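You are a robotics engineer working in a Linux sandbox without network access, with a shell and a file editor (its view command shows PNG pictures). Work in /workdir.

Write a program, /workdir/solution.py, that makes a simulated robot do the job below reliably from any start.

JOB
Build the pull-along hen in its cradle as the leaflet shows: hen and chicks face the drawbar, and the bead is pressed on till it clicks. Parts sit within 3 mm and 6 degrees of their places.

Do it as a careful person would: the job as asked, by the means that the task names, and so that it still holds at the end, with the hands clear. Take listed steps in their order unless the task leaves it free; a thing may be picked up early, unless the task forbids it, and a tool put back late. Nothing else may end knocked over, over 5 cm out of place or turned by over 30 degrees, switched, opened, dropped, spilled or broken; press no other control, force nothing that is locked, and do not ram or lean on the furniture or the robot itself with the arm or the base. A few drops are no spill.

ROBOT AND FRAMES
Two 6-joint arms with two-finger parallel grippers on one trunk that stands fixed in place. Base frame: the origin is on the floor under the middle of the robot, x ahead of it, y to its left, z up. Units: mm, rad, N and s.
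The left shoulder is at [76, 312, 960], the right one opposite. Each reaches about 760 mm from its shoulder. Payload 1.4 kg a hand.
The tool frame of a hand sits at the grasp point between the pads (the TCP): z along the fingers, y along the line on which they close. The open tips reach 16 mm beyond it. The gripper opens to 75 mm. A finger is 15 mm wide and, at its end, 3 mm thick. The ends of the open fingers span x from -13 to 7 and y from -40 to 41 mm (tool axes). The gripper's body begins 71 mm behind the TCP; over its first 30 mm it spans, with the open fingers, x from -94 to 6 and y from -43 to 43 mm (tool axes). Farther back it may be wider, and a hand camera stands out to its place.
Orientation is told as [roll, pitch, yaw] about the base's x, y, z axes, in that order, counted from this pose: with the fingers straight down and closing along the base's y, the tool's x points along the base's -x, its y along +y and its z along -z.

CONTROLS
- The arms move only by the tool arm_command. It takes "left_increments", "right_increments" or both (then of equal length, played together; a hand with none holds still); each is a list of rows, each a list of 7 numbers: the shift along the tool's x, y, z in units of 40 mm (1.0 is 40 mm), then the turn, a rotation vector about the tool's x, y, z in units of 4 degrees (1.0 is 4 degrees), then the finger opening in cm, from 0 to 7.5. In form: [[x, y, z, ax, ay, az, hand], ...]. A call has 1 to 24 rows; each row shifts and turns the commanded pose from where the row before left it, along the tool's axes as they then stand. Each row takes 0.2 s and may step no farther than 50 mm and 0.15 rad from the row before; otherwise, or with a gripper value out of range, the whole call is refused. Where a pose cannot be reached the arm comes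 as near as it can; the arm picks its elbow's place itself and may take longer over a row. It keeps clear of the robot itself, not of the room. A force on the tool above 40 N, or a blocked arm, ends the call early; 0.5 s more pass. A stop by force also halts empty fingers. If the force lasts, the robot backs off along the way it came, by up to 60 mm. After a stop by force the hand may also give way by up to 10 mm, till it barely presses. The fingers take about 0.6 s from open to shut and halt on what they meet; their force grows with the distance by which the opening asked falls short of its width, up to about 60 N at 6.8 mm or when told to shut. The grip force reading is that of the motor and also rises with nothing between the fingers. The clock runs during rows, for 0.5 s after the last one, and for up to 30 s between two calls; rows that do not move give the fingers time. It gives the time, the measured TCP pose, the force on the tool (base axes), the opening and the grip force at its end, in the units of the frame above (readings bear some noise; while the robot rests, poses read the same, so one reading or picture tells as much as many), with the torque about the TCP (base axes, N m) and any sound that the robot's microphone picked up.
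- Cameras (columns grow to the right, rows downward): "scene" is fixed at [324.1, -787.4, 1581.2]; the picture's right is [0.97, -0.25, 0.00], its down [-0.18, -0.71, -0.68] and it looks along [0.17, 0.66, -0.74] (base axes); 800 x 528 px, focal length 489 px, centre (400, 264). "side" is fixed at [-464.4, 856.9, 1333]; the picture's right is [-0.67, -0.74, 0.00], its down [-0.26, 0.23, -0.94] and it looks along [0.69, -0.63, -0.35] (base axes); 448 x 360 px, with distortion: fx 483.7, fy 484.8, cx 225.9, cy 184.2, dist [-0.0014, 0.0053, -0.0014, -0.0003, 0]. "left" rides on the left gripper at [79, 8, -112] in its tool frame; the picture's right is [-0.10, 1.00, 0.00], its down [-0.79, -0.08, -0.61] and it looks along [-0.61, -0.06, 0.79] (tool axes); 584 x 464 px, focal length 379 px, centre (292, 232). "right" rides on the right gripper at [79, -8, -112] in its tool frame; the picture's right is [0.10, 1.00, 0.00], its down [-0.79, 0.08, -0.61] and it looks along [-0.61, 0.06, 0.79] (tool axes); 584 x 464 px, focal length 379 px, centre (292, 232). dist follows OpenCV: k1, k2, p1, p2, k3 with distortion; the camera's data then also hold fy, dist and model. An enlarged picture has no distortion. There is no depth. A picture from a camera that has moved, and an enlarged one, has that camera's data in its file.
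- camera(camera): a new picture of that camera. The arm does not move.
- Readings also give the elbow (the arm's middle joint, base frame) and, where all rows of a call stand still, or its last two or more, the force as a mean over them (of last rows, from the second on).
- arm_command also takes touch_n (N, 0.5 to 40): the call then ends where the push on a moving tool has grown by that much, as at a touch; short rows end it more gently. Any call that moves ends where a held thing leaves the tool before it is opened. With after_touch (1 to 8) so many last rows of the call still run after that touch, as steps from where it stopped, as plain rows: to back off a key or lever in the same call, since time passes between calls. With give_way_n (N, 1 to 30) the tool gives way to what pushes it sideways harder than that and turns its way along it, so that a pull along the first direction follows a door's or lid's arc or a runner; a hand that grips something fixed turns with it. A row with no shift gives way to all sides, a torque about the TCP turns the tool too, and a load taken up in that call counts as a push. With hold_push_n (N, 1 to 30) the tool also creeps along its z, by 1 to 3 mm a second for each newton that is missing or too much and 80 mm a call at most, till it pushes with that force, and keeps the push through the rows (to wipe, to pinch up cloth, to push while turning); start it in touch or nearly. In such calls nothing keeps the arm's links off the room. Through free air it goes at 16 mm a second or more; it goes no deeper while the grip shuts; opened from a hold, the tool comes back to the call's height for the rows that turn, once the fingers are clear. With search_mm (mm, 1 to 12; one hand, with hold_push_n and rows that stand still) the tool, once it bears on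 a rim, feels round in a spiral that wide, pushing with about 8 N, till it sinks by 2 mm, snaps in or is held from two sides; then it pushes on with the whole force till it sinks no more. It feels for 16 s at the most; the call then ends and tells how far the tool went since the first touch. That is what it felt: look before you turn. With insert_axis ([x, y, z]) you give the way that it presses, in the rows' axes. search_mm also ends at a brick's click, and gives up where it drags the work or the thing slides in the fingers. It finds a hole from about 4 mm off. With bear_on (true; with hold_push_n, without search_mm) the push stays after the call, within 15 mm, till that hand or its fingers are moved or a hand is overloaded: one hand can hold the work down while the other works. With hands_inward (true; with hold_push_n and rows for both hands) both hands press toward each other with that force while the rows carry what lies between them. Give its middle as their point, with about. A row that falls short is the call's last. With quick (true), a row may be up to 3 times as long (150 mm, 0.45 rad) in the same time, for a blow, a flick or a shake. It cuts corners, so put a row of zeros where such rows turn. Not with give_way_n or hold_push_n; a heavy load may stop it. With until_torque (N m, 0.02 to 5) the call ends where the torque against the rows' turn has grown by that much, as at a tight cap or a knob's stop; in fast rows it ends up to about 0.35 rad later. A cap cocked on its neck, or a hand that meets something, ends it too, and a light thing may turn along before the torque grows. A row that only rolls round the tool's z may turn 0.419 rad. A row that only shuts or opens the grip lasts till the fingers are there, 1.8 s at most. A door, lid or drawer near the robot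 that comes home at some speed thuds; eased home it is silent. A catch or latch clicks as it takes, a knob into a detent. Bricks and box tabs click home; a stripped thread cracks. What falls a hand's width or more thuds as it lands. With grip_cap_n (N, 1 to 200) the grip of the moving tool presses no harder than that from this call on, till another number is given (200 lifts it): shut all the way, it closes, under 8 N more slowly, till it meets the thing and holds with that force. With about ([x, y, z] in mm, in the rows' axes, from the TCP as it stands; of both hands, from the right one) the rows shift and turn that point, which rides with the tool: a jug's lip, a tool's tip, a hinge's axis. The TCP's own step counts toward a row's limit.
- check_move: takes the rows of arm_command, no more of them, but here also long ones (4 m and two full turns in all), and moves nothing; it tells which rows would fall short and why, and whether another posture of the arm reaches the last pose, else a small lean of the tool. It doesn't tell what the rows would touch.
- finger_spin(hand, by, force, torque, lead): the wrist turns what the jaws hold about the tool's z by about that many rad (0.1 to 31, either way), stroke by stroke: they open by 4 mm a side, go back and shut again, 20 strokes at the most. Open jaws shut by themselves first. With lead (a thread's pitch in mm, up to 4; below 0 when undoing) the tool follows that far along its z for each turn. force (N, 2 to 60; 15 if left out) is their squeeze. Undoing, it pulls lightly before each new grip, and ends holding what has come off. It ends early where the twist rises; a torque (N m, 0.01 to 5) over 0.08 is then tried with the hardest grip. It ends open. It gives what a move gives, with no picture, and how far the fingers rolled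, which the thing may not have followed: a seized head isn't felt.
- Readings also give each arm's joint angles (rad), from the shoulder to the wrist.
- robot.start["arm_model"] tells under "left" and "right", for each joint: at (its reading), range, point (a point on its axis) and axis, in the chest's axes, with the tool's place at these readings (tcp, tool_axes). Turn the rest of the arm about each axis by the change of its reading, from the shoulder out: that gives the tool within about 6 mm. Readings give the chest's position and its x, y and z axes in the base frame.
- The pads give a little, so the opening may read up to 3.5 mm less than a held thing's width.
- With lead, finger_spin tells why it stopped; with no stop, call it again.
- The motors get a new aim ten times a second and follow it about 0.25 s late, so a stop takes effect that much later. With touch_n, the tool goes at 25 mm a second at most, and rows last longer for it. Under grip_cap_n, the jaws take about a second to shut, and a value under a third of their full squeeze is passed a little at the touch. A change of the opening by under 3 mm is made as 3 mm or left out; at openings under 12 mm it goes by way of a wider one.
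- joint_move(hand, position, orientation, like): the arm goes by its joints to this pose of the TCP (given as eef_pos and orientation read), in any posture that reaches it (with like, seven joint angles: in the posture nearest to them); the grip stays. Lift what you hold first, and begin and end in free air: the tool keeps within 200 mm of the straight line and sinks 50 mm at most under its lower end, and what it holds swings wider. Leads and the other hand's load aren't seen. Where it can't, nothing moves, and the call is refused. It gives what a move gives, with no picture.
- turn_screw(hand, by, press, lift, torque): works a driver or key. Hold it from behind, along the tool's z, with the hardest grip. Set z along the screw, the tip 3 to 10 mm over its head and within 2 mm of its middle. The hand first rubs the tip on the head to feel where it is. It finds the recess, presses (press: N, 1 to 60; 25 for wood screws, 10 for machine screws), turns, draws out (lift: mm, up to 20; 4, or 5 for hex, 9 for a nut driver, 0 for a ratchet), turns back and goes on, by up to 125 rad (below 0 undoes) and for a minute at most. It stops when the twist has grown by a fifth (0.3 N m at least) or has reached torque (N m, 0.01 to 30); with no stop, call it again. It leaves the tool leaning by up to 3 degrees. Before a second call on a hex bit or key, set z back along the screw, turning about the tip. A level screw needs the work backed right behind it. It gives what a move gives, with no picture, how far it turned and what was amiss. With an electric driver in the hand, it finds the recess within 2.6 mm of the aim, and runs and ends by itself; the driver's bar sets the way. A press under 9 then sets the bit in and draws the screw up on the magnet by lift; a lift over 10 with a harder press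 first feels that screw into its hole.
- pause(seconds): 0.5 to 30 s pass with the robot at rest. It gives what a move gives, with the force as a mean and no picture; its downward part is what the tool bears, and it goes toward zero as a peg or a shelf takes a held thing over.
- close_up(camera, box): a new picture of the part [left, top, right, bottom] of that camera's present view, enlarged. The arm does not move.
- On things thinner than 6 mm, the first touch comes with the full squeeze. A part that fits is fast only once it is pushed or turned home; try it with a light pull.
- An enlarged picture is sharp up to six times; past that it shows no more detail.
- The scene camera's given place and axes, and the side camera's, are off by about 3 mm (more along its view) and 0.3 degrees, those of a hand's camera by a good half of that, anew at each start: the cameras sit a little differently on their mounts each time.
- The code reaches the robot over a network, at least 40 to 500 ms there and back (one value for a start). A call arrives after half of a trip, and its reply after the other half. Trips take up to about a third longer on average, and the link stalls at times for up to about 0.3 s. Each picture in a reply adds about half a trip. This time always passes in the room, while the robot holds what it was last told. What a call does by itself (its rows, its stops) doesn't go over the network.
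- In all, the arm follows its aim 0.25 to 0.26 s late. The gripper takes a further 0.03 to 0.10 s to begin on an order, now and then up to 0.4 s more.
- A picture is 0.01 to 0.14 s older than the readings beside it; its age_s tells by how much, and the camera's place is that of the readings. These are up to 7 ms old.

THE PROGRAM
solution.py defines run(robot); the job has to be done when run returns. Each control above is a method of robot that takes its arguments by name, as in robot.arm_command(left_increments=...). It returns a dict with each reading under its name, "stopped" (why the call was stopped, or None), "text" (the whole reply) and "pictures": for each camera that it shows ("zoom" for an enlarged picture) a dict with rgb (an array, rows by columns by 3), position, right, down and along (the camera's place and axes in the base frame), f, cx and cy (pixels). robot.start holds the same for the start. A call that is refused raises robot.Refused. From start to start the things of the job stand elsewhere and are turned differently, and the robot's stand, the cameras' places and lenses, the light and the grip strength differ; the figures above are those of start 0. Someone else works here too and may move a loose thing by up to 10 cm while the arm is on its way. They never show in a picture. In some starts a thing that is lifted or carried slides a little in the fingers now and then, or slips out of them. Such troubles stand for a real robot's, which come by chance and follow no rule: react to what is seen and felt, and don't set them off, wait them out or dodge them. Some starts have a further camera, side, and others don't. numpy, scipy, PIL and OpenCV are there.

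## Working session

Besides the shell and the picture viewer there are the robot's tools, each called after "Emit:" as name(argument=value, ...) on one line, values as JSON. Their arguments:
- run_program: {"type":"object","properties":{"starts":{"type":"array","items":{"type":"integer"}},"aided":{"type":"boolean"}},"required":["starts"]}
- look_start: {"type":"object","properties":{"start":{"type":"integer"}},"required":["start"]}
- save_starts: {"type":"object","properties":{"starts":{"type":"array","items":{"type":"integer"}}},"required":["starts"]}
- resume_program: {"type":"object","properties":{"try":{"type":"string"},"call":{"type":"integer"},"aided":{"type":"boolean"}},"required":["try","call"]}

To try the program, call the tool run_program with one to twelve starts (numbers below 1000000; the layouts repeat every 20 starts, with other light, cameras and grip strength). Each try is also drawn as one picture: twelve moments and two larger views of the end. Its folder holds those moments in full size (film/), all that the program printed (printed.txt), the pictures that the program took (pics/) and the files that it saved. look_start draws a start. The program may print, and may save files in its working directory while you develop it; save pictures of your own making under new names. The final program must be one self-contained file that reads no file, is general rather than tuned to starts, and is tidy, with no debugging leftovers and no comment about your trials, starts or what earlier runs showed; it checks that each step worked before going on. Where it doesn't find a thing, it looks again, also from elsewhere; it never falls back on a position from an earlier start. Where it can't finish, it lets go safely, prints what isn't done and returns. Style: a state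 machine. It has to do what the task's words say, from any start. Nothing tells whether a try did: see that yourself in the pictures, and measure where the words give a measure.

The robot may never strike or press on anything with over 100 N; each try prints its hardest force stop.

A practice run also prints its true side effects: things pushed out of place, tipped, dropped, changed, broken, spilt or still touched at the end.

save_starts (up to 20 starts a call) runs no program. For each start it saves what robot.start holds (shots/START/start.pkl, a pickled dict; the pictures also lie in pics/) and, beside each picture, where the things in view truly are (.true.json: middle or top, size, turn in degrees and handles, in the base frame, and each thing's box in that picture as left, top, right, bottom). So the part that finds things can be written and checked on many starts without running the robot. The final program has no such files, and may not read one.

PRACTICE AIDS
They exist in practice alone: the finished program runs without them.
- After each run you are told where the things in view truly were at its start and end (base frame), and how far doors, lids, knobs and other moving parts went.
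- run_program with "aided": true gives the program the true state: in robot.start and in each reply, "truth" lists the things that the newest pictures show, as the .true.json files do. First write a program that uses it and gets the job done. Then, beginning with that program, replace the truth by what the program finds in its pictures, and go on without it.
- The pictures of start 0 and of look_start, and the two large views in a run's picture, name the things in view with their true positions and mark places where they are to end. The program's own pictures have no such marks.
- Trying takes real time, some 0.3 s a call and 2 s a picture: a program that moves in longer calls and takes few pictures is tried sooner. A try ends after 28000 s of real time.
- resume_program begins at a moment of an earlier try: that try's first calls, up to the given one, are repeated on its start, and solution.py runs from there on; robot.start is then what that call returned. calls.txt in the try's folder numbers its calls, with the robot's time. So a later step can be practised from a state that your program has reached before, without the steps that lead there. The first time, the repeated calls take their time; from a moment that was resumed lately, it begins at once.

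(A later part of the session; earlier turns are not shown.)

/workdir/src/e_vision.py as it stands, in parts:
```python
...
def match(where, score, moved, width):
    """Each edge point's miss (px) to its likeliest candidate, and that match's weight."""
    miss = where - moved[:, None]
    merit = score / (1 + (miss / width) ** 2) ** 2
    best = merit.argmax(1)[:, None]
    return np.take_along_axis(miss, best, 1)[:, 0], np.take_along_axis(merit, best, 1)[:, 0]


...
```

```bash
cd /workdir && cat src/g_arm.py src/k_travel.py
```

```text
# ---------------------------------------------------------------- moving

ARM_FOOT = np.array([60.0, 300.0, 0.0])
MID_POSTURE = np.array([0.3, 0.7, 1.2, 0.9, 1.57, 0.0])
JOINT_ZERO_SIGMA = np.array([1.0, 1.0, 1.0, 2.5, 2.5, 3.0]) * DEGREE
JOINT_WANDER = np.array([0.04, 0.03, 0.03, 0.05, 0.07, 0.06]) * DEGREE
JOINT_SAG = np.array([0.0, 1.05, 0.5, -0.5, 0.0, 0.0]) * DEGREE
JOINT_PLAY = 0.125 * DEGREE
JOINT_FRICTION = np.array([0.05, 0.27, 0.18, 0.34, 0.27, 0.25]) * DEGREE
JOINT_STIFFNESS = np.array([420e3, 420e3, 420e3, 14e3, 11.5e3, 10e3])
LINK_GIVE, FLEX_DOUBT = np.array([0.05, 0.05, 0.03, 0.3, 0.5, 0.5]) * DEGREE / 1000, spread(0.1, 0.07)
FOOT_TILT, WRIST_SAG = -1.75 * DEGREE, 0.85 * DEGREE
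ROW_UNITS = np.array([40, 40, 40, 4 * DEGREE, 4 * DEGREE, 4 * DEGREE])
WIDE_OPEN, BLOCKED = 75.0, 10.0


class Setback(Exception):
    """A step did not go as planned."""


class Overload(Setback):
    """An arm was stopped by force."""


class Arm:
    """One arm. Its poses are where the tool truly is: the readings, less the errors learnt so far."""

    def __init__(self, robot, belief, side):
        self.robot, self.belief, self.side = robot, belief, side
        foot = robot.start["chest position"] + ARM_FOOT * [1, 1 if side == "left" else -1, 1]
        self.chain = Chain(side, np.round(foot))
        self.index = belief.add(np.r_[JOINT_WANDER, JOINT_ZERO_SIGMA, np.full(12, 0.35 * DEGREE),
                                      spread(4, 0.3), spread(1.5, 0.25), spread(1.5, 0.25)])
        self.flex = belief.add(np.zeros(6))
        self.q, self.play, self.other = None, 0.0, None
        self.pressing, self.escape, self.mishaps = False, None, []
        self.heard, self.idle_force = "", 6.0
        self.note(robot.start)
        self.opening, self.home, self.aim = self.gap, self.q, self.read

    def note(self, reply):
        axes = Rotation.from_euler("xyz", reply[self.side + "_orientation"]).as_matrix() @ HAND_DOWN
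        self.read = frame(reply[self.side + "_eef_pos"], axes)
        self.gap, self.force = reply[self.side + "_finger_gap"], np.linalg.norm(reply[self.side + "_ft_force"])
        q = self.chain.solve(self.read)[0]
        if self.q is not None:
            self.play = np.clip(self.play + q[0] - self.q[0], -JOINT_PLAY, JOINT_PLAY)
            keep = np.exp(-np.abs(q - self.q).max() / 0.15)
            self.belief.fade(self.index[:6], keep, JOINT_WANDER * np.sqrt(1 - keep ** 2))
        self.q = q

    def _model(self, q, play):
        """The true tool frame as seen from the read one, and its twist for each error."""
        x = self.belief.x[self.index]
        _, axes, read = self.chain.joints(q)
        waves = np.array([np.ones(6), np.ones(6), np.sin(q) - np.sin(MID_POSTURE),
                          np.cos(q) - np.cos(MID_POSTURE)])
        bent = q + JOINT_SAG + (x[:24].reshape(4, 6) * waves).sum(0)
        bent[0] -= play
        bent[4] += WRIST_SAG * (read[1, 2] * -axes[4, 0] + read[0, 2] * axes[4, 1])
        points, axes, T = self.chain.joints(bent)
        screws = np.c_[np.cross(points, axes), axes].T
        mounts = [frame(points[0])] + [frame(points[k], tool_axes(points[k] - points[k - 1], axes[1]))
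                                       for k in (2, 4)]
        columns = np.hstack([screws * wave for wave in waves] + [twists(M) for M in mounts])
        twist = columns[:, 24:] @ x[24:] + columns[:, 28] * FOOT_TILT
        true = frame(T[:3, 3] + twist[:3] + np.cross(twist[3:], T[:3, 3]), rot(twist[3:]) @ T[:3, :3])
        return inv(read) @ true, columns

    @property
    def pose(self):
        return nudged(self.read @ self._model(self.q, self.play)[0], self.belief.x[self.flex])

    def rows(self):
        rows = np.zeros((6, len(self.belief.x)))
        rows[:, self.index], rows[:, self.flex] = self._model(self.q, self.play)[1], twists(self.pose)
        return rows

    def pose_at(self, q):
        return self.chain.tool(q) @ self._model(q, 0.0)[0]

    def reading_for(self, T, play=0.0, rounds=3):
        read = T
        for _ in range(rounds):
            read = T @ inv(self._model(self.chain.solve(read)[0], play)[0])
        return read

    def solve(self, T):
        """Joint readings for a true pose, and the room left to the arm's limits."""
        return self.chain.solve(self.reading_for(T, rounds=2))

    def reach(self, tools):
        """The same, more roughly, for many poses at once."""
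        x = self.belief.x[self.index]
        foot = frame(self.chain.foot)
        lean = nudged(foot, x[24:30] + [0, 0, 0, 0, FOOT_TILT, 0]) @ inv(foot)
        return self.chain.solve(inv(lean) @ tools, x[6:12] + JOINT_SAG)

    def _send(self, steps, **options):
        rows = [[*(step / ROW_UNITS), self.opening / 10] for step in steps]
        reply = self.robot.arm_command(**{self.side + "_increments": rows}, **options)
        self.note(reply)
        self.other.note(reply)
        self.heard += reply["text"]
        if reply["stopped"] or "would meet" in reply["text"]:
            self.aim, self.pressing = self.read, False
            self._bend(np.zeros(6), 2.0)
            trouble = Overload if "force" in (reply["stopped"] or "") else Setback
            raise trouble(f"the {self.side} arm was stopped: {reply['stopped'] or 'too near the robot'}")

    def _bend(self, torque, doubt):
        """The links bend under the joints' torque, which the readings do not show."""
        self.belief.fade(self.flex, 0, FLEX_DOUBT * doubt)
        self.belief.x[self.flex] = offset(self.chain.tool(self.q), self.chain.tool(self.q - torque * LINK_GIVE))

    def drive(self, readings, pace=30.0, pressing=False):
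        """Moves through poses given as readings, by at most pace mm a row, and comes to rest.

        Each joint is led by its friction. The next move makes up for a share of what this one
        misses, unless the tool is pressing.
        """
        postures = self.chain.solve(np.array(readings))[0]
        leads = np.diff(postures, axis=0, prepend=[self.q]).clip(-JOINT_FRICTION, JOINT_FRICTION)
        here, steps = self.aim, []
        for goal in map(self.chain.tool, postures + leads):
            distance, angle = apart(here, goal)
            count = int(max(1, np.ceil(max(distance / pace, angle / min(8.0, pace / 4 + 0.5)))))
            way = [between(here, goal, k / count) for k in range(count + 1)]
            steps += [offset(a, b) for a, b in zip(way, way[1:])]
            here = goal
        share = 0.0 if pressing else np.interp(apart(self.aim, here)[0], (10, 100), (0.35, 0.7))
        steps += [np.zeros(6)]
        for first in range(0, len(steps), 24):
            self._send(steps[first:first + 24])
        self.aim = nudged(here, share * offset(self.chain.tool(postures[-1]), self.read))
        self.pressing = pressing
        self._bend(np.zeros(6), 3.0 * pressing)

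    def go(self, *poses, **how):
        """Moves in straight lines, taking up the play of the first joint."""
        headings = np.diff([self.q[0] - self.play] + [self.solve(T)[0][0] for T in poses])
        plays = np.clip(2 * headings, -JOINT_PLAY, JOINT_PLAY)
        self.drive([self.reading_for(T, play) for T, play in zip(poses, plays)], **how)

    def miss(self, T, point=(0, 0, 0)):
        """How far a point on the tool is from where it would be at T."""
        return place(self.pose, point) - place(T, point)

    def settle(self, T, within, point=(0, 0, 0), axes=None):
        """Goes to a pose until it lands near enough along some axes, asking less each time."""
        axes = T[:3, :3] if axes is None else axes
        for slack in np.linspace(1, 3.5, 10):
            if self.force > self.idle_force + BLOCKED:
                self.pressing = True
                raise Setback(f"the {self.side} hand has met something")
            if np.linalg.norm(self.miss(T, point) @ axes / within) < slack and apart(self.pose, T)[1] < 1.2 * slack:
                return
            self.go(T, pace=5)
        raise Setback(f"the {self.side} hand does not get to its place")

    def press(self, T, force, point=(0, 0, 0), pace=6.0):
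        """Aims beyond a pose by as much as the joints give when a point on the tool exerts a force."""
        q = self.chain.solve(self.reading_for(T, self.play))[0]
        points, axes, read = self.chain.joints(q)
        torque = np.cross(axes, place(read, point) - points) @ force
        self.drive([self.chain.tool(q + torque / JOINT_STIFFNESS + torque * LINK_GIVE)], pace=pace, pressing=True)
        self._bend(torque, 3.0 + np.linalg.norm(force))

    def relax(self):
        """Stops pressing."""
        if self.pressing:
            self.drive([self.reading_for(self.pose, self.play)])

    def get_clear(self):
        """Stops pressing and leaves close quarters by the way noted on entering them."""
        self.relax()
        escape, self.escape = self.escape, None
        if escape is not None:
            self.go(shifted(self.pose, escape), pace=6)

    def spread_to(self, opening):
        self.opening = float(np.clip(opening, 0, WIDE_OPEN))
        self._send([np.zeros(6)], grip_cap_n=200)

    def shut(self, force):
        self.opening = 0.0
        self._send([np.zeros(6)], grip_cap_n=force)
        self._send([np.zeros(6)] * 2)


# ---------------------------------------------------------------- travelling

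TRAVEL_ROOM, AMPLE_ROOM, ELBOW_ROOM = 14.0, 30.0, 45.0
JOINT_LEVERS = np.array([480.0, 480.0, 350.0, 230.0, 180.0, 100.0])


class Space:
    """The room that an arm, with its load, has among the things and beside the other arm."""

    def __init__(self, cell, arm):
        self.arm, other = arm, arm.other
        load = cell.riding_on(arm)[1:]
        self.load = np.concatenate([place(t.local, t.shape.sparse) for t in load] + [np.zeros((0, 3))])
        self.obstacles = cell.obstacles(load, hand_bodies(other.pose, other.gap))
        self.bulk = bulk_balls(other, other.pose)

    def room(self, postures):
        """The tool's pose and the least clearance in each posture."""
        tools = np.array([self.arm.pose_at(q) for q in postures])
        hand = np.concatenate([hand_balls(tools, np.full(len(tools), self.arm.gap)),
                               [np.c_[place(T, self.load), np.ones(len(self.load))] for T in tools]], 1)
        balls = np.concatenate([hand, [limb_balls(self.arm, q) for q in postures]], 1)
        bulky = balls[:, np.r_[np.nonzero(HAND[:, 4] == 0)[0], hand.shape[1]:balls.shape[1]]]
        return tools, np.min([self.obstacles.clearance(balls, AMPLE_ROOM), between_balls(hand, self.bulk),
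                              between_balls(bulky, self.bulk) - BULK_ROOM + TRAVEL_ROOM, room_at_trunk(hand)], 0)


def detours(arm, q):
    """Postures that lead away from things."""
    tool = arm.pose_at(q)
    inward = unit((arm.chain.foot - tool[:3, 3]) * [1, 1, 0])
    poses = [shifted(tool @ frame(-back * Z), up * Z + near * inward)
             for back, up, near in ((0, 40, 0), (0, 80, 0), (0, 140, 0), (45, 0, 0), (90, 0, 0), (40, 50, 0),
                                    (50, 110, 0), (0, 50, 40), (0, 100, 80), (0, 15, 70))]
    postures, room = arm.reach(np.array(poses))
    return [*postures[room > 2], *(q - [0, lift, 0, 0, 0, 0] for lift in (0.15, 0.35))]


def find_way(space, start, goal, thrift=1.0):
    """Postures that lead from one to the other with room to spare, and the room at each."""
    ends, end_room = space.room([start, goal])

    def spare(postures):
        tools, room = space.room(postures)
        needed = np.minimum(TRAVEL_ROOM / thrift, (end_room + 0.12 / thrift * strides(tools[:, None], ends) - 0.6).min(1))
        return room, room >= needed

    random = np.random.default_rng(int(thrift))
    scattered = (start + (goal - start) * random.random((40, 1)) + random.normal(0, 0.25, (40, 6))
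                 - [0, 0.3, 0, 0, 0, 0]).clip(JOINT_RANGE[:, 0] + 0.1, JOINT_RANGE[:, 1] - 0.1)
    vias = np.array([*detours(space.arm, start), *detours(space.arm, goal), *scattered])
    nodes = np.vstack([start, goal, vias[spare(vias)[1] & (vias[:, 2] > ELBOW_ZERO + 0.1)]])
    cost, legs = cdist(nodes * JOINT_LEVERS, nodes * JOINT_LEVERS) + 30, {}
    while True:
        total, before = dijkstra(cost, indices=0, return_predecessors=True)
        if np.isinf(total[1]):
            return find_way(space, start, goal, thrift + 1) if thrift < 2 else None
        route = [1]
        while route[0]:
            route.insert(0, before[route[0]])
        steps = list(zip(route, route[1:]))
        for a, b in (step for step in steps if step not in legs):
            postures = np.linspace(nodes[a], nodes[b], int(cost[a, b] / 16) + 2)[1:]
            room, enough = spare(postures)
            if not enough.all():
                cost[a, b] = cost[b, a] = np.inf
                break
            legs[a, b] = postures, room
        else:
            return [np.concatenate(part) for part in zip(*(legs[step] for step in steps))]


def follow(arm, postures, room, short):
    """Drives along a way, the slower the less room there is, and stops short of its end."""
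    tools = np.array([arm.read] + [arm.chain.tool(q) for q in postures])
    rows = np.cumsum(strides(tools[1:], tools[:-1]) / np.clip(1.5 * room, 10, 45)).astype(int)
    far = np.nonzero(strides(tools[1:], tools[-1]) >= short)[0]
    if len(far):
        kept = np.append(np.nonzero(np.diff(rows[:far[-1] + 1]))[0], far[-1])
        arm.drive(tools[kept + 1], pace=48)
        arm.idle_force = max(arm.idle_force, arm.force)


def park(cell, arm):
    way = find_way(Space(cell, arm), arm.q, arm.home)
    if way is None:
        raise Setback(f"the {arm.side} arm has no way back")
    follow(arm, *way, 0)


def travel(cell, arm, goal, short=0.0):
    """Takes an arm to a tool pose. An idle arm that is in the way goes home first."""
    posture, room = arm.solve(goal)
    if room < -1:
        raise Setback(f"the {arm.side} arm cannot reach")
    other = arm.other
    idle = len(cell.riding_on(other)) == 1 and other.escape is None and np.abs(other.q - other.home).max() > 0.1
    crowded = idle and between_balls(arm_balls(arm, goal, arm.gap), arm_balls(other, other.pose, other.gap)) < ELBOW_ROOM
    way = None if crowded else find_way(Space(cell, arm), arm.q, posture)
    if way is None and idle:
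        park(cell, other)
        way = find_way(Space(cell, arm), arm.q, posture)
    if way is None:
        raise Setback(f"the {arm.side} arm has no clear way")
    follow(arm, *way, short)


def set_opening(cell, arm, opening):
    """Opens or shuts an empty hand, after drawing it back from whatever the fingers would meet."""
    if abs(arm.opening - opening) < 1:
        return
    other = arm.other
    obstacles, gaps = cell.obstacles(extra=hand_bodies(other.pose, other.gap)), np.linspace(arm.gap, opening, 12)
    for q in (arm.q, *detours(arm, arm.q)):
        if obstacles.clearance(hand_balls(np.array([arm.pose_at(q)] * len(gaps)), gaps)).min() > 4:
            if q is not arm.q:
                travel(cell, arm, arm.pose_at(q))
            break
    arm.spread_to(opening)


# ---------------------------------------------------------------- choosing viewpoints

def looking(eye, target):
    return frame(eye, tool_axes(target - eye, -Z + 1e-3 * X))


def in_sight(cell, eye, target, things, unseen):
    """How well some things near a point show from an eye, 0 to 1."""
    lens = dict(rgb=np.zeros((64, 64, 3)), f=32 * np.linalg.norm(target - eye) / (0.7 * WINDOW), cx=32, cy=32)
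    view = View(lens, looking(eye, target))
    owners, bodies = cell.bodies()
    everything = Drawing(view, bodies, [i for i, owner in enumerate(owners) if owner is not unseen])
    merit = 1.0
    for thing in things:
        group = [owners.index(t) for t in cell.riding_on(thing)]
        shown = np.isin(everything.owners[everything.face], group).sum()
        merit *= shown / max(np.count_nonzero(Drawing(view, bodies, group).face), 1)
    return merit


def onlookers(cell, target, things):
    """The fixed cameras that have a fair view of some things near a point."""
    return [name for name, camera in cell.cameras.items() if camera.parent is None and camera.covers(target)
            and in_sight(cell, camera.pose[:3, 3], target, things, None) > 0.35]


def crossing(rays, across):
    """How far rays are from running along any of some directions, 0 to 1."""
    return np.prod([np.linalg.norm(np.cross(rays, unit(a)), axis=-1) for a in across], 0) * np.ones(len(rays))


def viewpoint(cell, arm, target, things, across, distances, work):
    """A tool pose, clear of the other tool's poses, from which things near a point show well; and how well."""
    random, count = np.random.default_rng(0), 6000
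    mount = cell.cameras[arm.side].local
    aside = np.c_[random.uniform(-20, -8, count), random.uniform(-10, 10, count), np.zeros(count)] * DEGREE
    turns = Rotation.random(count, random_state=0)
    eyes = frames(target - turns.apply(Z) * random.uniform(*distances, (count, 1)),
                  (turns * Rotation.from_rotvec(aside)).as_matrix())
    tools = eyes @ inv(mount)
    effort = strain(arm, tools) + np.linalg.norm((arm.reach(tools)[0] - arm.q) * JOINT_LEVERS, axis=1) / 900
    far = np.linalg.norm(eyes[:, :3, 3] - target, axis=1)
    rays = unit(eyes[:, :3, 3] - target)
    hoped = crossing(rays, across) * np.exp(-effort / 12) * (distances[0] / far) ** 0.4 * (rays[:, 2] > 0.12)
    other = np.vstack([arm_balls(arm.other, T, arm.other.gap) for T in (arm.other.pose, *work)])
    space, best = Space(cell, arm), (None, 0.0)
    for _ in range(90):
        k = hoped.argmax()
        if hoped[k] <= best[1]:
            break
        if (between_balls(arm_balls(arm, tools[k], WIDE_OPEN), other) > ELBOW_ROOM + 5
                and space.room([arm.reach(tools[k])[0]])[1][0] > 25):
            merit = hoped[k] * in_sight(cell, eyes[k, :3, 3], target, things, arm)
            best = max(best, (tools[k], merit), key=lambda pair: pair[1])
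            hoped[rays @ rays[k] > np.cos(12 * DEGREE)] = 0
        hoped[k] = 0
    return best


def post_observer(cell, arm, target, things, across=(), distances=(200, 400), work=()):
    """Takes an idle arm to where its camera sees things well, and tells whether there is such a place."""
    goal, merit = viewpoint(cell, arm, target, things, across, distances, work)
    if merit > 0.05:
        set_opening(cell, arm, WIDE_OPEN)
        travel(cell, arm, goal)
    return merit > 0.05


# ---------------------------------------------------------------- pressing with the fingertips

HOLD_OFFSET, HOLD_FORCE = 18.0, 26.0


def fingertip(axes):
    """The point of shut fingers that meets a level face first."""
    return [1.4, 0, TIP + 0.8] - np.multiply.outer(np.clip(30 * axes[..., 2, 0], -5, 5), X)


def bearing_pose(cell, arm, spots, others):
    """Where shut fingertips can bear down on one of some spots, clear of the other tool's poses; and the cost."""
    random, count = np.random.default_rng(0), 5000
    angles = random.uniform(-1, 1, (count, 3)) * [180, 60, 10 if len(spots) == 1 else 30]
    axes = Rotation.from_euler("ZYX", angles, degrees=True).as_matrix() @ HAND_DOWN
    tools = frames(random.choice(spots, count) - np.einsum("nij,nj->ni", axes, fingertip(axes)), axes)
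    cost = strain(arm, tools, 20 * Z) + 12 * (1 + tools[:, 2, 2])
    other = np.vstack([arm_balls(arm.other, T, arm.other.gap + LEAVING_PLAY) for T in others])
    order = np.argsort(cost)[:min(300, np.isfinite(cost).sum())]
    if len(order):
        order = order[cell.obstacles().clearance(hand_balls(shifted(tools[order], 7 * Z), 0 * order)) > 4.5]
    room = np.array([between_balls(bulk_balls(arm, T), other) for T in tools[order]])
    if not np.any(room > BULK_ROOM):
        return None, np.inf
    cost = np.where(room > BULK_ROOM, cost[order] + 100 / np.clip(room, 1, 120), np.inf)
    return tools[order[cost.argmin()]], cost.min()


def come_to_bear(cell, arm, pose):
    """Brings shut fingertips to just above a pose."""
    if pose is None:
        raise Setback(f"the {arm.side} hand has no room to press")
    set_opening(cell, arm, 0)
    travel(cell, arm, shifted(pose, 28 * Z))
    arm.escape = 30 * Z
    arm.settle(shifted(pose, 8 * Z), (1.5, 1.5, 3), fingertip(pose), np.eye(3))


def holding_pose(cell, arm, side, work):
    """Where an arm can press on one side of the chassis while the other works; None if nowhere."""
    spots = place(cell.chassis.pose, [(side * HOLD_OFFSET, y, 0) for y in range(-165, 135, 3)])
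    return bearing_pose(cell, arm, spots, work)[0]


def hold_down(cell, arm, side, work):
    """Presses on one side of the chassis until the arm is told to get clear."""
    pose = holding_pose(cell, arm, side, work)
    come_to_bear(cell, arm, pose)
    arm.go(pose, pace=3, pressing=True)
    arm.press(pose, -HOLD_FORCE * Z, fingertip(pose))
    cell.chassis.jostle()
```

```bash
cd /workdir && grep -hE "^[A-Z_]+: " dev/fk/{12,15,6}.txt; dev/v 035_start4 440 594 | cut -c1-170 | grep -v "^ *#" | tail -90
```

```text
REACH: the right arm has no clear way
REACH: the right arm has no clear way
REACH: the right arm has no clear way
LINE_UP: the left hand has no room to press
LINE_UP: the left hand has no room to press
LINE_UP: the left hand has no room to press
LINE_UP: the left hand has no room to press
LINE_UP: the left hand has no room to press
LINE_UP: the left hand has no room to press
= choose 459 p152
 -> rear left linchpin right cost 3.1 grip w 13.0 dir [0.5 0.6 -0.5]
= reach 459 p152
= grasp 464 p153
 in hand [-0.4 0 -0.3 0.1 0 -0.3] gap 11.7 width 13.0
= route 473 p155
 -> rear left linchpin right cost 1.0 put rear left linchpin [0 0 0 0 0 -72.]
= approach 473 p155
 watch [6.4 2.7 44.8 0.5 -2.0 0] hold [-1.4 -0.3 0 -0.2 0.3 0] ch [0.2 0.4 0]
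= line_up 479 p157
 watch [1.5 0.5 27.6 0 -0.4 0] hold [-1.2 -0.3 0 -0.5 0.1 0] ch [0.2 0.4 0]
 bear left 26.0 miss [-1.9 3.5 -4.1] z 792.4 dir [0.1 -0.4 -0.8]
 watch [1.6 0.5 27.7 0 -0.5 0] hold [-1.0 -0.3 -0.1 -0.5 0 0] ch [0.2 0.6 0]
= enter 489 p161
 advance F 2.0 -> [0.4 0 15.6 0 0 -0.1] read [-0.9 0.2 5.1]
 watch [0.1 0.5 16.1 0.1 0.1 0.1] hold [-1.0 -0.2 -0.1 -0.5 0.2 0.1] ch [0.3 0.4 0]
= push 496 p163
 advance F 1.5 -> [1.4 0.3 14.5 0 -0.5 0] read [-2.8 -0.3 8.4]
 advance F 1.5 -> [3.0 0.8 13.2 0 -0.8 0] read [-7.4 -1.5 8.7]
 advance F 1.5 -> [3.3 0.9 13.1 0 -1.0 -0.1] read [-6.4 -1.2 8.1]
 advance F 3 -> [4.1 0.7 13.5 0.1 -1.2 -0.1] read [-4.3 -0.9 9.3]
 advance F 5 -> [4.3 1.1 14.0 0.2 -1.2 0] read [-2. -0.1 5.9]
 advance F 8 -> [2.9 1.5 13.4 0.6 -1.1 0.2] read [1.4 -0.1 8.1]
 advance F 12 -> [2.8 0.9 11.2 0.2 -0.5 0.2] read [-0.2 0.7 12.7]
 advance F 12 -> [2.3 1.8 10.0 0.2 -0.6 0.3] read [-0.1 -0.8 15.3]
 advance F 17 -> [0.3 1.7 5.5 0 -0.1 0.6] read [-3.2 -0.3 18.6]
 advance F 17 -> [-0.8 0.2 0.9 -0.1 0 0.2] read [-5.5 -1.1 23.3]
 advance F 17 -> [2.1 0.2 1.1 -0.1 -0.6 0] read [-8.2 -1.2 26.3]
 advance F 22 -> [0.6 0.2 0.4 -0.3 -0.3 0.2] read [1.4 0.3 21.6]
 watch [2.3 0.1 6.1 -0.1 -1.0 0.1] hold [-1.0 -0.1 -0.1 -0.5 0.2 0] ch [1.0 0.5 0]
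 advance F 27 -> [-5.9 2.0 -5.6 -0.3 1.7 1.0] read [8.6 2.3 16.9]
 watch [-1.9 -0.2 -0.7 -0.7 0.9 1.6] hold [-1.3 -0.2 0.8 -0.6 0.4 0.1] ch [0 0.3 0]
= release 513 p167
= check 516 p167
 judge rear left linchpin left right GOOD [0.1 0 0.1 -0.2 -1.0 0]
= choose 520 p169
 -> front right linchpin left cost 8.5 grip w 13.0 dir [0.7 0 -0.7]
= reach 520 p169
= grasp 524 p170
 in hand [0.4 0.1 0.2 0.3 0.6 -0.2] gap 11.7 width 13.0
= route 533 p172
 -> front right linchpin left cost 7.4 put front right linchpin [0 0 8. 0 0 -24.]
= approach 533 p172
 watch [13.4 8.3 40.4 -2.3 -2.2 1.5] hold [-1.2 0 0.3 0 0.2 -0.1] ch [1.1 0.2 0]
= line_up 539 p174
 watch [0.3 1.3 25.8 0.1 -0.1 0] hold [-1.1 0 0.2 0 0.3 -0.2] ch [1.2 -0.2 0]
 bear right 26.0 miss [-1.3 -0.3 -0.2] z 796.4 dir [0 0 -0.9]
 watch [-0.2 1.4 25.9 0.1 0.3 -0.1] hold [-1.5 0 0.2 0 0.7 -0.3] ch [1.3 -0.3 0]
= enter 549 p178
 advance F 2.0 -> [0.2 0.1 15.3 0 -0.4 0.1] read [6.2 -3.9 1.6]
 watch [0 -0.1 16.0 0 -0.5 0.1] hold [-1.4 0 0.2 0 0.7 -0.3] ch [1.1 -0.1 0]
= push 552 p179
 advance F 1.5 -> [0.5 0.2 14.3 0.1 -0.3 0.1] read [2.9 -2.8 4.7]
 advance F 1.5 -> [0.9 0.2 13.5 0 -0.5 0.1] read [3.1 -2.2 5.7]
 advance F 3 -> [1.1 -0.2 13.1 0 -0.5 0.2] read [-4.8 3.8 5.3]
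 advance F 5 -> [0.9 -0.2 11.1 0.1 -0.5 0] read [-0.8 0 8.8]
 advance F 5 -> [1.1 -0.2 9.9 0.1 -0.4 0.1] read [0 -1.8 10.6]
 advance F 5 -> [1.1 -0.2 9.9 0.1 -0.4 0.1] read [0.9 -0.6 10.2]
 advance F 8 -> [1.4 -0.2 7.8 0 -0.8 0.1] read [2.5 -1.5 11.1]
 watch [0.7 0.1 8.8 0 -0.7 0.1] hold [-1.4 0 0.2 0 0.7 -0.3] ch [0.2 -0.1 0]
= release 560 p180
= check 563 p180
= tamp 563 p180
 bear left 5.0 miss [2.8 -1.0 0.2] z 815.5 dir [0.6 -0.2 -0.7]
 bear left 8.0 miss [2.5 -1.4 1.3] z 815.8 dir [0.6 -0.2 -0.7]
 bear left 12.0 miss [3.3 -2.5 -0.5] z 814.3 dir [0.6 -0.2 -0.7]
= check 574 p181
 judge front right linchpin left right AMISS [0.1 -0.1 8.3 0.3 0.6 0]
 judge front right linchpin scene side AMISS [0.5 -0.3 7.6 0.8 2.4 0]
CHECK: the front right linchpin does not sit well
= recover 579 p184
= choose 579 p184
= tamp 579 p184
TAMP: the left hand has no room to press
= recover 582 p184
= choose 583 p184
= tamp 583 p184
TAMP: the left hand has no room to press
= recover 585 p184
= choose 586 p184
 -> front right linchpin right cost 9.2 grip w 13.0 dir [0.6 0.1 -0.7]
= reach 586 p184
REACH: the left hand has no room to press
= recover 590 p185
= choose 590 p185
= tamp 590 p185
TAMP: the left hand has no room to press
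= recover 594 p185
Not done: front right linchpin, front left linchpin, drawbar, bead, hen, right wing, left wing, blue feather, orange feather, teal feather, comb, first chick, second chic
```

```bash
cd /workdir && for s in 6 15 12; do echo "--- $s"; grep -E "^[A-Z_]+: |->.*cost" dev/fk/$s.txt | tail -14; done; for f in dev/fk/*.txt; do echo $f $(grep -E "\-> right wing" $f | cut -c17- | cut -c1-60 | tr '\n' '|'); done
```

```text
--- 6
   -> drawbar left cost 0.9 put drawbar [0. 0. 0. 0. 0. 0.]
   -> bead left cost 2.4 grip w 22.4 dir [ 0.33 -0.15 -0.93]
   -> bead left cost 1.0 put bead [0. 0. 0. 0. 0. 0.]
   -> hen right cost 3.7 grip w 33.0 dir [ 0.78  0.02 -0.63]
   -> hen right cost 0.5 put hen [0. 0. 0. 0. 0. 0.]
   -> right wing right cost 29.6 grip w 9.8 dir [ 0.   -0.21 -0.98]
   -> right wing left cost 28.0 grip w 58.7 dir [0.81 0.11 0.58] MEET
   -> right wing right cost 19.2 grip w 38.3 dir [0.94 0.08 0.34] MEET
   -> right wing right cost 10.1 put right wing [6. 0. 0. 0. 0. 0.]
LINE_UP: the left hand has no room to press
   -> right wing right cost 12.6 put right wing [8. 0. 0. 0. 0. 0.]
LINE_UP: the left hand has no room to press
   -> right wing right cost 15.1 put right wing [6. 0. 0. 0. 0. 0.]
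LINE_UP: the left hand has no room to press
--- 15
   -> drawbar left cost 0.9 put drawbar [0. 0. 0. 0. 0. 0.]
   -> bead left cost 2.4 grip w 22.4 dir [ 0.33 -0.15 -0.93]
   -> bead left cost 1.0 put bead [0. 0. 0. 0. 0. 0.]
   -> hen right cost 3.6 grip w 33.0 dir [ 0.77 -0.07 -0.63]
   -> hen right cost 0.5 put hen [0. 0. 0. 0. 0. 0.]
   -> right wing right cost 30.4 grip w 9.8 dir [-0.02 -0.21 -0.98]
   -> right wing left cost 28.0 grip w 58.7 dir [0.81 0.02 0.58] MEET
   -> right wing right cost 19.2 grip w 38.3 dir [0.94 0.08 0.34] MEET
   -> right wing right cost 10.1 put right wing [6. 0. 0. 0. 0. 0.]
LINE_UP: the left hand has no room to press
   -> right wing right cost 12.6 put right wing [8. 0. 0. 0. 0. 0.]
LINE_UP: the left hand has no room to press
   -> right wing right cost 15.1 put right wing [6. 0. 0. 0. 0. 0.]
LINE_UP: the left hand has no room to press
--- 12
   -> right wing right cost 18.8 grip w 9.8 dir [ 0.02  0.05 -1.  ]
   -> right wing left cost 17.6 grip w 38.1 dir [-0.36 -0.9  -0.26] MEET
   -> right wing left cost 8.9 put right wing [8. 0. 0. 0. 0. 0.]
   -> left wing right cost 14.8 grip w 9.8 dir [-0.15 -0.32 -0.93]
   -> left wing left cost 13.3 grip w 38.1 dir [ 0.91 -0.42 -0.  ] MEET
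   -> left wing left cost 2.9 put left wing [0. 0. 0. 0. 0. 0.]
   -> blue feather right cost 3.0 grip w 20.7 dir [ 0.7   0.43 -0.57]
   -> blue feather right cost 0.7 put blue feather [0. 0. 0. 0. 0. 0.]
   -> orange feather right cost 7.1 grip w 9.9 dir [ 0.28  0.61 -0.74]
REACH: the right arm has no clear way
   -> orange feather right cost 9.6 grip w 9.9 dir [ 0.28  0.61 -0.74]
REACH: the right arm has no clear way
   -> orange feather right cost 12.1 grip w 9.9 dir [ 0.28  0.61 -0.74]
REACH: the right arm has no clear way
dev/fk/0.txt right cost 18.8 grip w 9.8 dir [ 0.01 0.05 -1. ]| left cost 17.6 grip w 38.1 dir [-0.1 -0.96 -0.26] MEET| left cost 8.9 put right wing [8. 0. 0. 0. 0. 0.]|
dev/fk/1.txt
dev/fk/10.txt right cost 18.9 grip w 9.8 dir [ 0.02 0.05 -1. ]| left cost 17.6 grip w 38.1 dir [-0.41 -0.87 -0.26] MEET| left cost 8.9 put right wing [8. 0. 0. 0. 0. 0.]|
dev/fk/11.txt right cost 18.8 grip w 9.8 dir [ 0.01 0.05 -1. ]| left cost 17.6 grip w 38.1 dir [-0.12 -0.96 -0.26] MEET| left cost 8.9 put right wing [8. 0. 0. 0. 0. 0.]|
dev/fk/12.txt right cost 18.8 grip w 9.8 dir [ 0.02 0.05 -1. ]| left cost 17.6 grip w 38.1 dir [-0.36 -0.9 -0.26] MEET| left cost 8.9 put right wing [8. 0. 0. 0. 0. 0.]|
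dev/fk/13.txt right cost 18.8 grip w 9.8 dir [-0.01 0.05 -1. ]| left cost 17.6 grip w 38.1 dir [ 0.25 -0.93 -0.26] MEET| left cost 8.9 put right wing [8. 0. 0. 0. 0. 0.]|
dev/fk/14.txt right cost 18.8 grip w 9.8 dir [-0.01 0.05 -1. ]| left cost 17.6 grip w 38.1 dir [ 0.24 -0.93 -0.26] MEET| left cost 8.9 put right wing [8. 0. 0. 0. 0. 0.]|
dev/fk/15.txt right cost 30.4 grip w 9.8 dir [-0.02 -0.21 -0.98]| left cost 28.0 grip w 58.7 dir [0.81 0.02 0.58] MEET| right cost 19.2 grip w 38.3 dir [0.94 0.08 0.34] MEET| right cost 10.1 put right wing [6. 0. 0. 0. 0. 0.]| right cost 12.6 put right wing [8. 0. 0. 0. 0. 0.]| right cost 15.1 put right wing [6. 0. 0. 0. 0. 0.]|
dev/fk/16.txt right cost 18.8 grip w 9.8 dir [ 0.02 0.05 -1. ]| left cost 17.6 grip w 38.1 dir [-0.24 -0.93 -0.26] MEET| left cost 8.9 put right wing [8. 0. 0. 0. 0. 0.]|
dev/fk/17.txt right cost 18.7 grip w 9.8 dir [-0.01 0.05 -1. ]| left cost 17.6 grip w 38.1 dir [ 0.22 -0.94 -0.26] MEET| left cost 8.9 put right wing [8. 0. 0. 0. 0. 0.]|
dev/fk/18.txt right cost 18.8 grip w 9.8 dir [ 0. 0.05 -1. ]| left cost 17.6 grip w 38.1 dir [ 0. -0.97 -0.26] MEET| left cost 8.9 put right wing [8. 0. 0. 0. 0. 0.]|
dev/fk/19.txt right cost 29.9 grip w 9.8 dir [ 0.22 -0.45 -0.87]| left cost 28.7 grip w 59.0 dir [ 0.9 0.42 -0.1 ] MEET| right cost 19.2 grip w 38.3 dir [ 0.72 -0.69 0.08] MEET| right cost 10.1 put right wing [6. 0. 0. 0. 0. 0.]| right cost 12.6 put right wing [8. 0. 0. 0. 0. 0.]| right cost 15.1 put right wing [6. 0. 0. 0. 0. 0.]|
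dev/fk/2.txt right cost 18.8 grip w 9.8 dir [ 0. 0.05 -1. ]| left cost 17.6 grip w 38.1 dir [-0.01 -0.97 -0.26] MEET| left cost 8.9 put right wing [8. 0. 0. 0. 0. 0.]|
dev/fk/4.txt right cost 18.9 grip w 9.8 dir [-0.02 0.05 -1. ]| left cost 17.6 grip w 38.1 dir [ 0.49 -0.83 -0.26] MEET| left cost 8.9 put right wing [8. 0. 0. 0. 0. 0.]|
dev/fk/5.txt right cost 18.9 grip w 9.8 dir [-0.01 0.05 -1. ]| left cost 17.6 grip w 38.1 dir [ 0.16 -0.95 -0.26] MEET| left cost 8.9 put right wing [8. 0. 0. 0. 0. 0.]|
dev/fk/6.txt right cost 29.6 grip w 9.8 dir [ 0. -0.21 -0.98]| left cost 28.0 grip w 58.7 dir [0.81 0.11 0.58] MEET| right cost 19.2 grip w 38.3 dir [0.94 0.08 0.34] MEET| right cost 10.1 put right wing [6. 0. 0. 0. 0. 0.]| right cost 12.6 put right wing [8. 0. 0. 0. 0. 0.]| right cost 15.1 put right wing [6. 0. 0. 0. 0. 0.]|
dev/fk/7.txt right cost 18.8 grip w 9.8 dir [-0. 0.05 -1. ]| left cost 17.6 grip w 38.1 dir [ 0.06 -0.96 -0.26] MEET| left cost 8.9 put right wing [8. 0. 0. 0. 0. 0.]|
dev/fk/8.txt right cost 18.7 grip w 9.8 dir [-0.01 0.05 -1. ]| left cost 17.6 grip w 38.1 dir [ 0.16 -0.95 -0.26] MEET| left cost 8.9 put right wing [8. 0. 0. 0. 0. 0.]|
dev/fk/9.txt right cost 18.8 grip w 9.8 dir [ 0. 0.05 -1. ]| left cost 17.6 grip w 38.1 dir [ 0.02 -0.97 -0.26] MEET| left cost 8.9 put right wing [8. 0. 0. 0. 0. 0.]|
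```

```bash
cd /workdir && dev/v 035_start7 890 1030 | cut -c1-170 | grep -v "^ *#" | tail -90;  dev/v 035_start6 100 160 | cut -c1-170 | grep -v "^ *#"
```

```text
= grasp 892 p287
 in hand [-0.2 0.5 -0.2 0.4 0 -0.4] gap 9.1 width 9.9
= route 902 p289
 -> teal feather left cost 20.8 grip w 9.9 dir [0 -0.9 0.2] MEET
= reach 902 p289
= grasp 908 p291
 in hand [-2.9 0.1 -0.2 1.1 -0.6 0] gap 9.4 width 9.9
= route 920 p295
 -> teal feather right cost 12.7 grip w 9.8 dir [-0.6 0.7 0] MEET
= reach 920 p295
REACH: the teal is not where it was
= recover 925 p297
= route 925 p297
 -> teal feather right cost 12.9 grip w 9.8 dir [0 0.9 -0.3] MEET
= reach 925 p297
= grasp 931 p299
 in hand [-0.2 -0.1 -0.3 -0.1 0.5 0] gap 9.1 width 9.8
= route 943 p303
 -> teal feather right cost 3.9 put teal feather [0 0 0 0 0 0]
= approach 943 p303
 watch [1.5 -1.0 38.3 0 -1.2 -3.1] hold [0 -0.9 0.2 -0.5 0.3 -3.1] ch [-0.1 0.2 0]
APPROACH: the right arm cannot reach
= recover 947 p304
= route 947 p304
 -> teal feather right cost 8.0 put teal feather [0 0 0 0 -2.5 0]
= approach 947 p304
 watch [2.4 -0.4 40.2 0 -1.6 -3.3] hold [0.4 0 0.9 -0.1 -0.2 -0.2] ch [-0.1 0.2 0]
= line_up 950 p305
 watch [0.6 -0.1 18.6 0.1 -2.5 -1.3] hold [0.5 -0.8 1.1 -0.3 -0.1 -1.5] ch [-0.2 0.1 0]
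 watch [0 -1.2 20.4 -0.2 -3.9 -0.4] hold [2.1 -2.0 -0.4 -0.7 -1.6 -1.9] ch [-0.1 0.1 0]
= route 955 p309
 -> teal feather left cost 20.8 grip w 9.9 dir [0 0.5 0.8] MEET
= reach 955 p309
= grasp 962 p311
 in hand [-0.6 0 -0.1 0 0 -0.4] gap 9.4 width 9.9
= route 974 p315
 -> teal feather right cost 13.2 grip w 9.8 dir [0.1 0.5 -0.8] MEET
= reach 974 p315
= grasp 981 p317
 in hand [-0.4 0 -0.1 -0.2 0 0.1] gap 9.1 width 9.8
= route 994 p321
 -> teal feather right cost 5.9 put teal feather [0 0 0 0 0 0]
= approach 994 p321
 watch [3. -0.4 39.5 0 -1.8 -3.1] hold [0.1 -0.5 -0.1 -0.4 0.1 -2.9] ch [-0.1 0.1 0]
APPROACH: the right arm cannot reach
= recover 999 p322
= route 999 p322
 -> teal feather right cost 10.2 put teal feather [0 0 0 0 -2.5 0]
= approach 999 p322
 watch [3.4 -0.5 40.5 0.3 -1.7 -5.2] hold [0.1 0.3 0.8 0.3 0.1 -2.0] ch [0 0.1 0]
= line_up 1002 p323
 watch [-0.4 -0.4 18.4 0 -2.7 2.7] hold [0.3 -0.1 0.3 0.3 -0.1 0.5] ch [0 0.1 0]
 watch [0.8 0 19.9 -0.1 -2.5 -1.4] hold [0.2 -0.7 0 0.1 0.2 -1.1] ch [0 0.1 0]
 watch [-0.9 -0.6 19.7 -0.2 -2.3 -1.7] hold [0.5 -0.9 -0.1 0 0.1 -2.8] ch [0 0 0]
= enter 1012 p329
 advance F 0 -> [2.6 1.8 13.8 0.5 -3.4 0.1] read [7.6 0.9 3.]
 watch [2.9 0.2 13.8 0.1 -3.4 -1.2] hold [0.8 -1.5 -0.2 -0.4 0.2 -4.0] ch [0.4 0 0]
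= line_up 1021 p331
 watch [-2.1 0.2 19.8 -0.2 -3.1 0.9] hold [0.7 0 -1.0 -0.7 -0.1 -2.8] ch [0.4 0 0]
 watch [-0.9 -0.9 16.4 -0.3 -2.7 1.0] hold [1.1 -0.7 -0.5 -1.1 -0.7 -1.9] ch [0.4 0 0]
= route 104 p40
 -> rear left wheel left cost 1.4 put rear left wheel [0 0 0 -60. 0 0]
= approach 104 p40
 watch [-55.2 7.7 19.5 -1.1 0.1 -0.1] hold [-0.3 0 0 -1.3 0 0] ch [0 0 0]
= line_up 111 p42
 watch [-47.2 0.3 0.9 -1.0 -0.1 0.1] hold [-0.1 0 0 -2.2 0 0] ch [0 0.1 0]
= enter 113 p44
 advance F 0 -> [-40.8 -2.3 -0.9 -0.3 0.1 -0.5] read [-4.4 3.2 2.1]
 watch [-40.9 -0.7 -0.6 -1.0 0.1 -0.7] hold [0 0 0 -2.9 0 0] ch [0.2 -0.1 0]
= push 118 p46
 advance F 1.5 -> [-35.8 -0.1 0.8 0 -0.2 0.2] read [-2.3 1.9 0.2]
 advance F 1.5 -> [-30.6 0.6 0.4 -0.1 -0.2 0.4] read [-4. 2.4 2.2]
 advance F 1.5 -> [-25.0 0.4 0 0 -0.1 0.5] read [-1. 1. 1.7]
 advance F 1.5 -> [-19.4 0.8 0.4 0.1 0.1 0.5] read [-1.7 1.5 0.5]
 advance F 1.5 -> [-14.3 0.6 0.5 -0.1 -0.1 0.5] read [0.5 -1.9 1.]
 advance F 1.5 -> [-9.4 0.7 -0.3 0 -0.4 0.5] read [-2.8 3.7 2.]
 advance F 1.5 -> [-4.4 0.3 0.4 -0.1 -0.1 0.4] read [-3.7 3.6 1.4]
 advance F 1.5 -> [0 1.0 -0.4 0 -0.1 0.1] read [-5.3 2.8 2.8]
 watch [0 0.5 0 -0.4 0 0.1] hold [0 0 0 -3.2 0.1 0] ch [0.3 0.4 0]
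= release 128 p48
= check 130 p48
 judge rear left wheel left right AMISS [-1.8 0 -0.3 0 0 -1.4]
 judge rear left wheel scene AMISS [-1.9 0 -0.4 0 0 -1.4]
CHECK: the rear left wheel does not sit well
= recover 133 p51
= choose 133 p51
 -> rear left wheel right cost 1.5 grip w 55.8 dir [0.7 0.3 -0.5]
= reach 133 p51
= grasp 139 p52
 watch [-2.5 -0.1 -0.6 -0.1 0 -1.0] hold [0.3 -0.6 0.7 0 -0.1 0.1] ch [0.3 0.7 0]
 in hand [0.9 0.1 0.4 0.1 0 0.1] gap 55.1 width 55.8
= push 147 p54
 advance F 1.5 -> [-0.1 1.6 -0.4 -0.4 0.2 0] read [-5.9 -1.5 1.9]
 watch [0 0.8 -0.3 -0.4 0.1 0] hold [0.3 -0.6 0.7 -0.1 -0.1 0.2] ch [0.2 0.8 0]
= release 149 p55
= check 151 p55
 judge rear left wheel left right GOOD [-0.2 0.2 -0.5 -0.3 0.3 0.2]
= choose 152 p56
 -> front right wheel left cost 8.5 grip w 55.8 dir [0.6 0.2 -0.7]
= reach 152 p56
= grasp 156 p57
 in hand [-1.3 0 1.3 0 -0.3 0] gap 52.8 width 55.8
```

```bash
cd /workdir && cat > dev/costs.py <<'E'
import re,sys,glob
for f in sys.argv[1:]:
    seen={};n={}
    for l in open(f):
        m=re.match(r'\s+-> (.*?) (left|right) cost ([\d.]+) (\w+)',l)
        if m:
            seen.setdefault(m[1],f'{m[2][0]}{float(m[3]):.0f}');n[m[1]]=n.get(m[1],0)+(m[4]=='grip')
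    print(f.split('/')[-1][:-4].rjust(3),' '.join((v+'*'*(n[k]-1)).ljust(5) for k,v in seen.items()))
E
python3 dev/costs.py $(ls -v dev/fk/*.txt); sed -n 1,151p src/d_parts.py | cut -c1-150 | grep -n -i -E "pin|teal|orange|blue"
```

```text
  0 l10*  l3    l9    l2    r11*  l3    l8    l2    l4    l2    r3    r19*  r15*  r3    r17** r19** r4    r1    r1    r1   
  1 l10*  l2    l9    l1   
  2 l10*  l2    l9    l2    l11*  l3    l8    l2    l4    l2    r3    r19*  r14*  r4    r17** r20** r5    r1    r1    r1   
  4 l10*  l2    l9    l2    r9    r3    l8    l2    l5    l2    r4    r19*  r17*  r19** r18** r18** r6    r1    r1    r1   
  5 l10*  l3    l9    l2    r9    l3    l8    l2    l4    l2    r4    r19*  r14*  r6    r18** r19** r6    r1    r1    r1   
  6 l10*  l3    l9    l2    r9    r3    l8    l2    l4    l2    r4    r30**
  7 l10*  l2    l9    l1    r6    r2    l8    l2    l4    l2    r4    r19*  r14*  r6    r18** r19** r6    r1    r1    r1   
  8 l10*  l3    l9    l4    l11*  r3    l8    l2    l4    l2    r4    r19*  r15*  r3    r17** r18** r4    r1    r1    r1   
  9 l10*  l2    l9    l2    r9    r3    l8    l2    l4    l2    r4    r19*  r15*  r3    r17** r19** r4    r1    r1    r1   
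 10 l10*  l3    l9    l1    r8    r2    l8    l2    l4    l2    r3    r19*  r15*  r3    r4    r4    r5    r1    r1    r1   
 11 l10*  l2    l9    l2    l11*  l3    l8    l2    l4    l2    r3    r19*  r15*  r3    r18** r19** r4    r1    r1    r1   
 12 l10*  l3    l9    l2    l11*  l3    l8    l2    l4    l2    r3    r19*  r15*  r3    r7** 
 13 l10*  l3    l9    l2    r8    r3    l8    l2    l4    l2    r4    r19*  r17*  r19** r18** r18** r6    r1    r1    r1   
 14 l10*  l3    l9    l2    r10   r3    l8    l2    l4    l2    r4    r19*  r17*  r8    r18** r18** r6    r1    r1    r1   
 15 l10*  l2    l9    l1    r8    r3    l8    l2    l4    l2    r4    r30**
 16 l10*  l2    l9    l1    r11*  l3    l8    l2    l4    l2    r3    r19*  r15*  r3    r17** r19** r5    r1    r1    r1   
 17 l10*  l2    l9    l2    l11*  r3    l8    l2    l4    l2    r4    r19*  r16*  r6    r18** r19** r6    r1    r1    r1   
 18 l10*  l3    l9    l2    r9    l3    l8    l2    l4    l2    r3    r19*  r14*  r4    r18** r19** r6    r1    r1    r1   
 19 l10*  l3    l9    l2    r8    r3    l8    l2    l4    l2    r4    r30**
6:AXLES, AXLE_HEIGHT, PIN_HOLE = (107.9, -107.9), -10.8, 61.9
9:COMB_SOCKET, FEATHER_SOCKETS = (39.9, 122.0), {"teal": (-9.1, 78.1), "orange": (-27.1, 78.1), "blue": (-45.1, 78.1)}
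10:BAR_THICKNESS, PIN_LENGTH = 9.9, 35.0
23:    "teal": [(7.5, 0), (6.7, 15.2), (8.3, 31.3), (8.1, 41.5), (4.2, 51.6), (-2.9, 60.5), (-6.7, 60), (-11.2, 49.6),
25:    "orange": [(7.8, 0), (5.2, 16.8), (3.4, 32), (-0.6, 43), (-8.3, 51.5), (-19.4, 56.7), (-22.6, 54.4),
27:    "blue": [(7.3, 0), (3.7, 12.6), (-0.2, 23.4), (-3.9, 30.6), (-10.8, 38.1), (-21.1, 41.5), (-32.3, 39.5),
96:    return upright("orange", [(18.1, 38.2), (24.9, 34.9), (18, 32.4)], 3, shape=shape)
128:    "pin": Shape().turned("walnut", [(2.2, 0), (2.95, 0.8), (2.95, 21), (6.5, 21), (6.5, 33), (4.5, PIN_LENGTH)]),
```

```bash
cd /workdir && dev/v 035_start7 1012 1075 | cut -c1-170 | grep -v "^ *#"; cat dev/calls.py dev/rec.py | head -70; ls runs/035_start7 | head -20
```

```text
= enter 1012 p329
 advance F 0 -> [2.6 1.8 13.8 0.5 -3.4 0.1] read [7.6 0.9 3.]
 watch [2.9 0.2 13.8 0.1 -3.4 -1.2] hold [0.8 -1.5 -0.2 -0.4 0.2 -4.0] ch [0.4 0 0]
= line_up 1021 p331
 watch [-2.1 0.2 19.8 -0.2 -3.1 0.9] hold [0.7 0 -1.0 -0.7 -0.1 -2.8] ch [0.4 0 0]
 watch [-0.9 -0.9 16.4 -0.3 -2.7 1.0] hold [1.1 -0.7 -0.5 -1.1 -0.7 -1.9] ch [0.4 0 0]
= enter 1031 p335
 advance F 0 -> [1.2 0.9 12.5 0.3 -3.1 0] read [-4. -0.9 -0.6]
 watch [1.4 -0.1 13.0 0.2 -3.1 0.8] hold [0.9 -1.0 -0.5 -1.1 -0.7 -1.0] ch [0.5 0 0]
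= line_up 1039 p337
 watch [1.1 0 20.0 0.2 -1.9 2.2] hold [0.3 -0.5 -0.2 -0.6 -0.3 1.2] ch [0.6 0 0]
 watch [1.9 -0.4 20.1 0 -2.1 -1.3] hold [0 -1.1 -0.3 -0.7 0.3 -0.1] ch [0.6 0 0]
 watch [1.4 0.1 20.8 0.2 -2.4 -1.9] hold [0 -1.1 -0.3 -0.6 0.6 -2.1] ch [0.6 -0.1 0]
= enter 1049 p343
 advance F 0 -> [1.2 0.3 12.9 0 -2.6 0.1] read [0.4 0.2 1.8]
 watch [0.9 0.1 13.7 0.3 -1.9 -1.8] hold [-0.3 -1.2 -0.3 -0.5 1.2 -4.0] ch [0.6 0 0]
= line_up 1058 p345
 watch [-1.5 -0.4 19.6 0 -2.6 6.3] hold [-0.6 -1.0 0.4 -0.4 0.7 2.6] ch [0.7 -0.1 0]
 watch [0.7 0.7 18.6 0.1 -3.1 -1.0] hold [-0.2 -0.7 0.2 -0.3 0.4 1.2] ch [0.6 -0.1 0]
= enter 1064 p349
 advance F 0 -> [-0.7 0 11.6 0 -2.7 0.2] read [-1.7 -0.6 1.]
 watch [-0.1 -0.1 12.3 -0.2 -3.1 -1.4] hold [0.2 -0.9 0.2 -0.6 0.1 -0.2] ch [0.5 0 0]
= line_up 1073 p351
 watch [-0.8 0.7 19.2 0 -1.9 -1.1] hold [-0.1 -1.2 -0.3 -0.7 0.4 -1.2] ch [0.5 -0.1 0]
"python3 dev/calls.py RUN first last : compact list of calls"
import sys,pickle,glob,numpy as np
np.set_printoptions(precision=1,suppress=True,linewidth=200)
L=pickle.load(open(glob.glob(f'/workdir/runs/{sys.argv[1]}*/calls.pkl')[0],'rb'))
a,b=int(sys.argv[2]),int(sys.argv[3]);base=int(sys.argv[4]) if len(sys.argv)>4 else 0
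for i,(n,kw,r,tag,npic) in enumerate(L):
    i+=base
    if a<=i<=b:
        if n!='arm_command': print(i,n,kw.get('camera'),'pic',npic);continue
        s='left' if 'left_increments' in kw else 'right';rows=np.array(kw[s+'_increments'])
        print(i,tag[:14],s[0],len(rows),'sum',rows[:,:3].sum(0)*40,rows[:,3:6].sum(0)*4,'op',round(rows[-1,6]*10,1),'->',np.array(r[s+'_eef_pos']),'F',np.array(r[s+'_ft_force']),'gap',r[s+'_finger_gap'],r['stopped'] or '')


class Recorder:
    """dev only: logs all calls"""
    def __init__(self, robot):
        self.robot = robot; self.start = robot.start; self.Refused = robot.Refused; self.log = []; self.npic = 0; self.tag = ''
        self.log.append(('start', {}, self.strip(robot.start), '', 0))
    def strip(self, r):
        o = {k: v for k, v in r.items() if k != 'pictures'}
        o['pictures'] = {c: {k: v for k, v in p.items() if k != 'rgb'} for c, p in r.get('pictures', {}).items()}
        return o
    def __getattr__(self, name):
        def call(**kw):
            import time; t0 = time.time(); r = getattr(self.robot, name)(**kw); r['wall'] = time.time() - t0; r['clock'] = time.time()
            if r.get('pictures'): self.npic += 1
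            self.log.append((name, kw, self.strip(r), self.tag, self.npic))
            return r
        return call
    def save(self):
        import pickle
        pickle.dump(self.log, open('calls.pkl', 'wb'))
calls.pkl
calls.txt
ck
film
film.png
log.txt
pics
printed.txt
shots.pkl
solution.py
```

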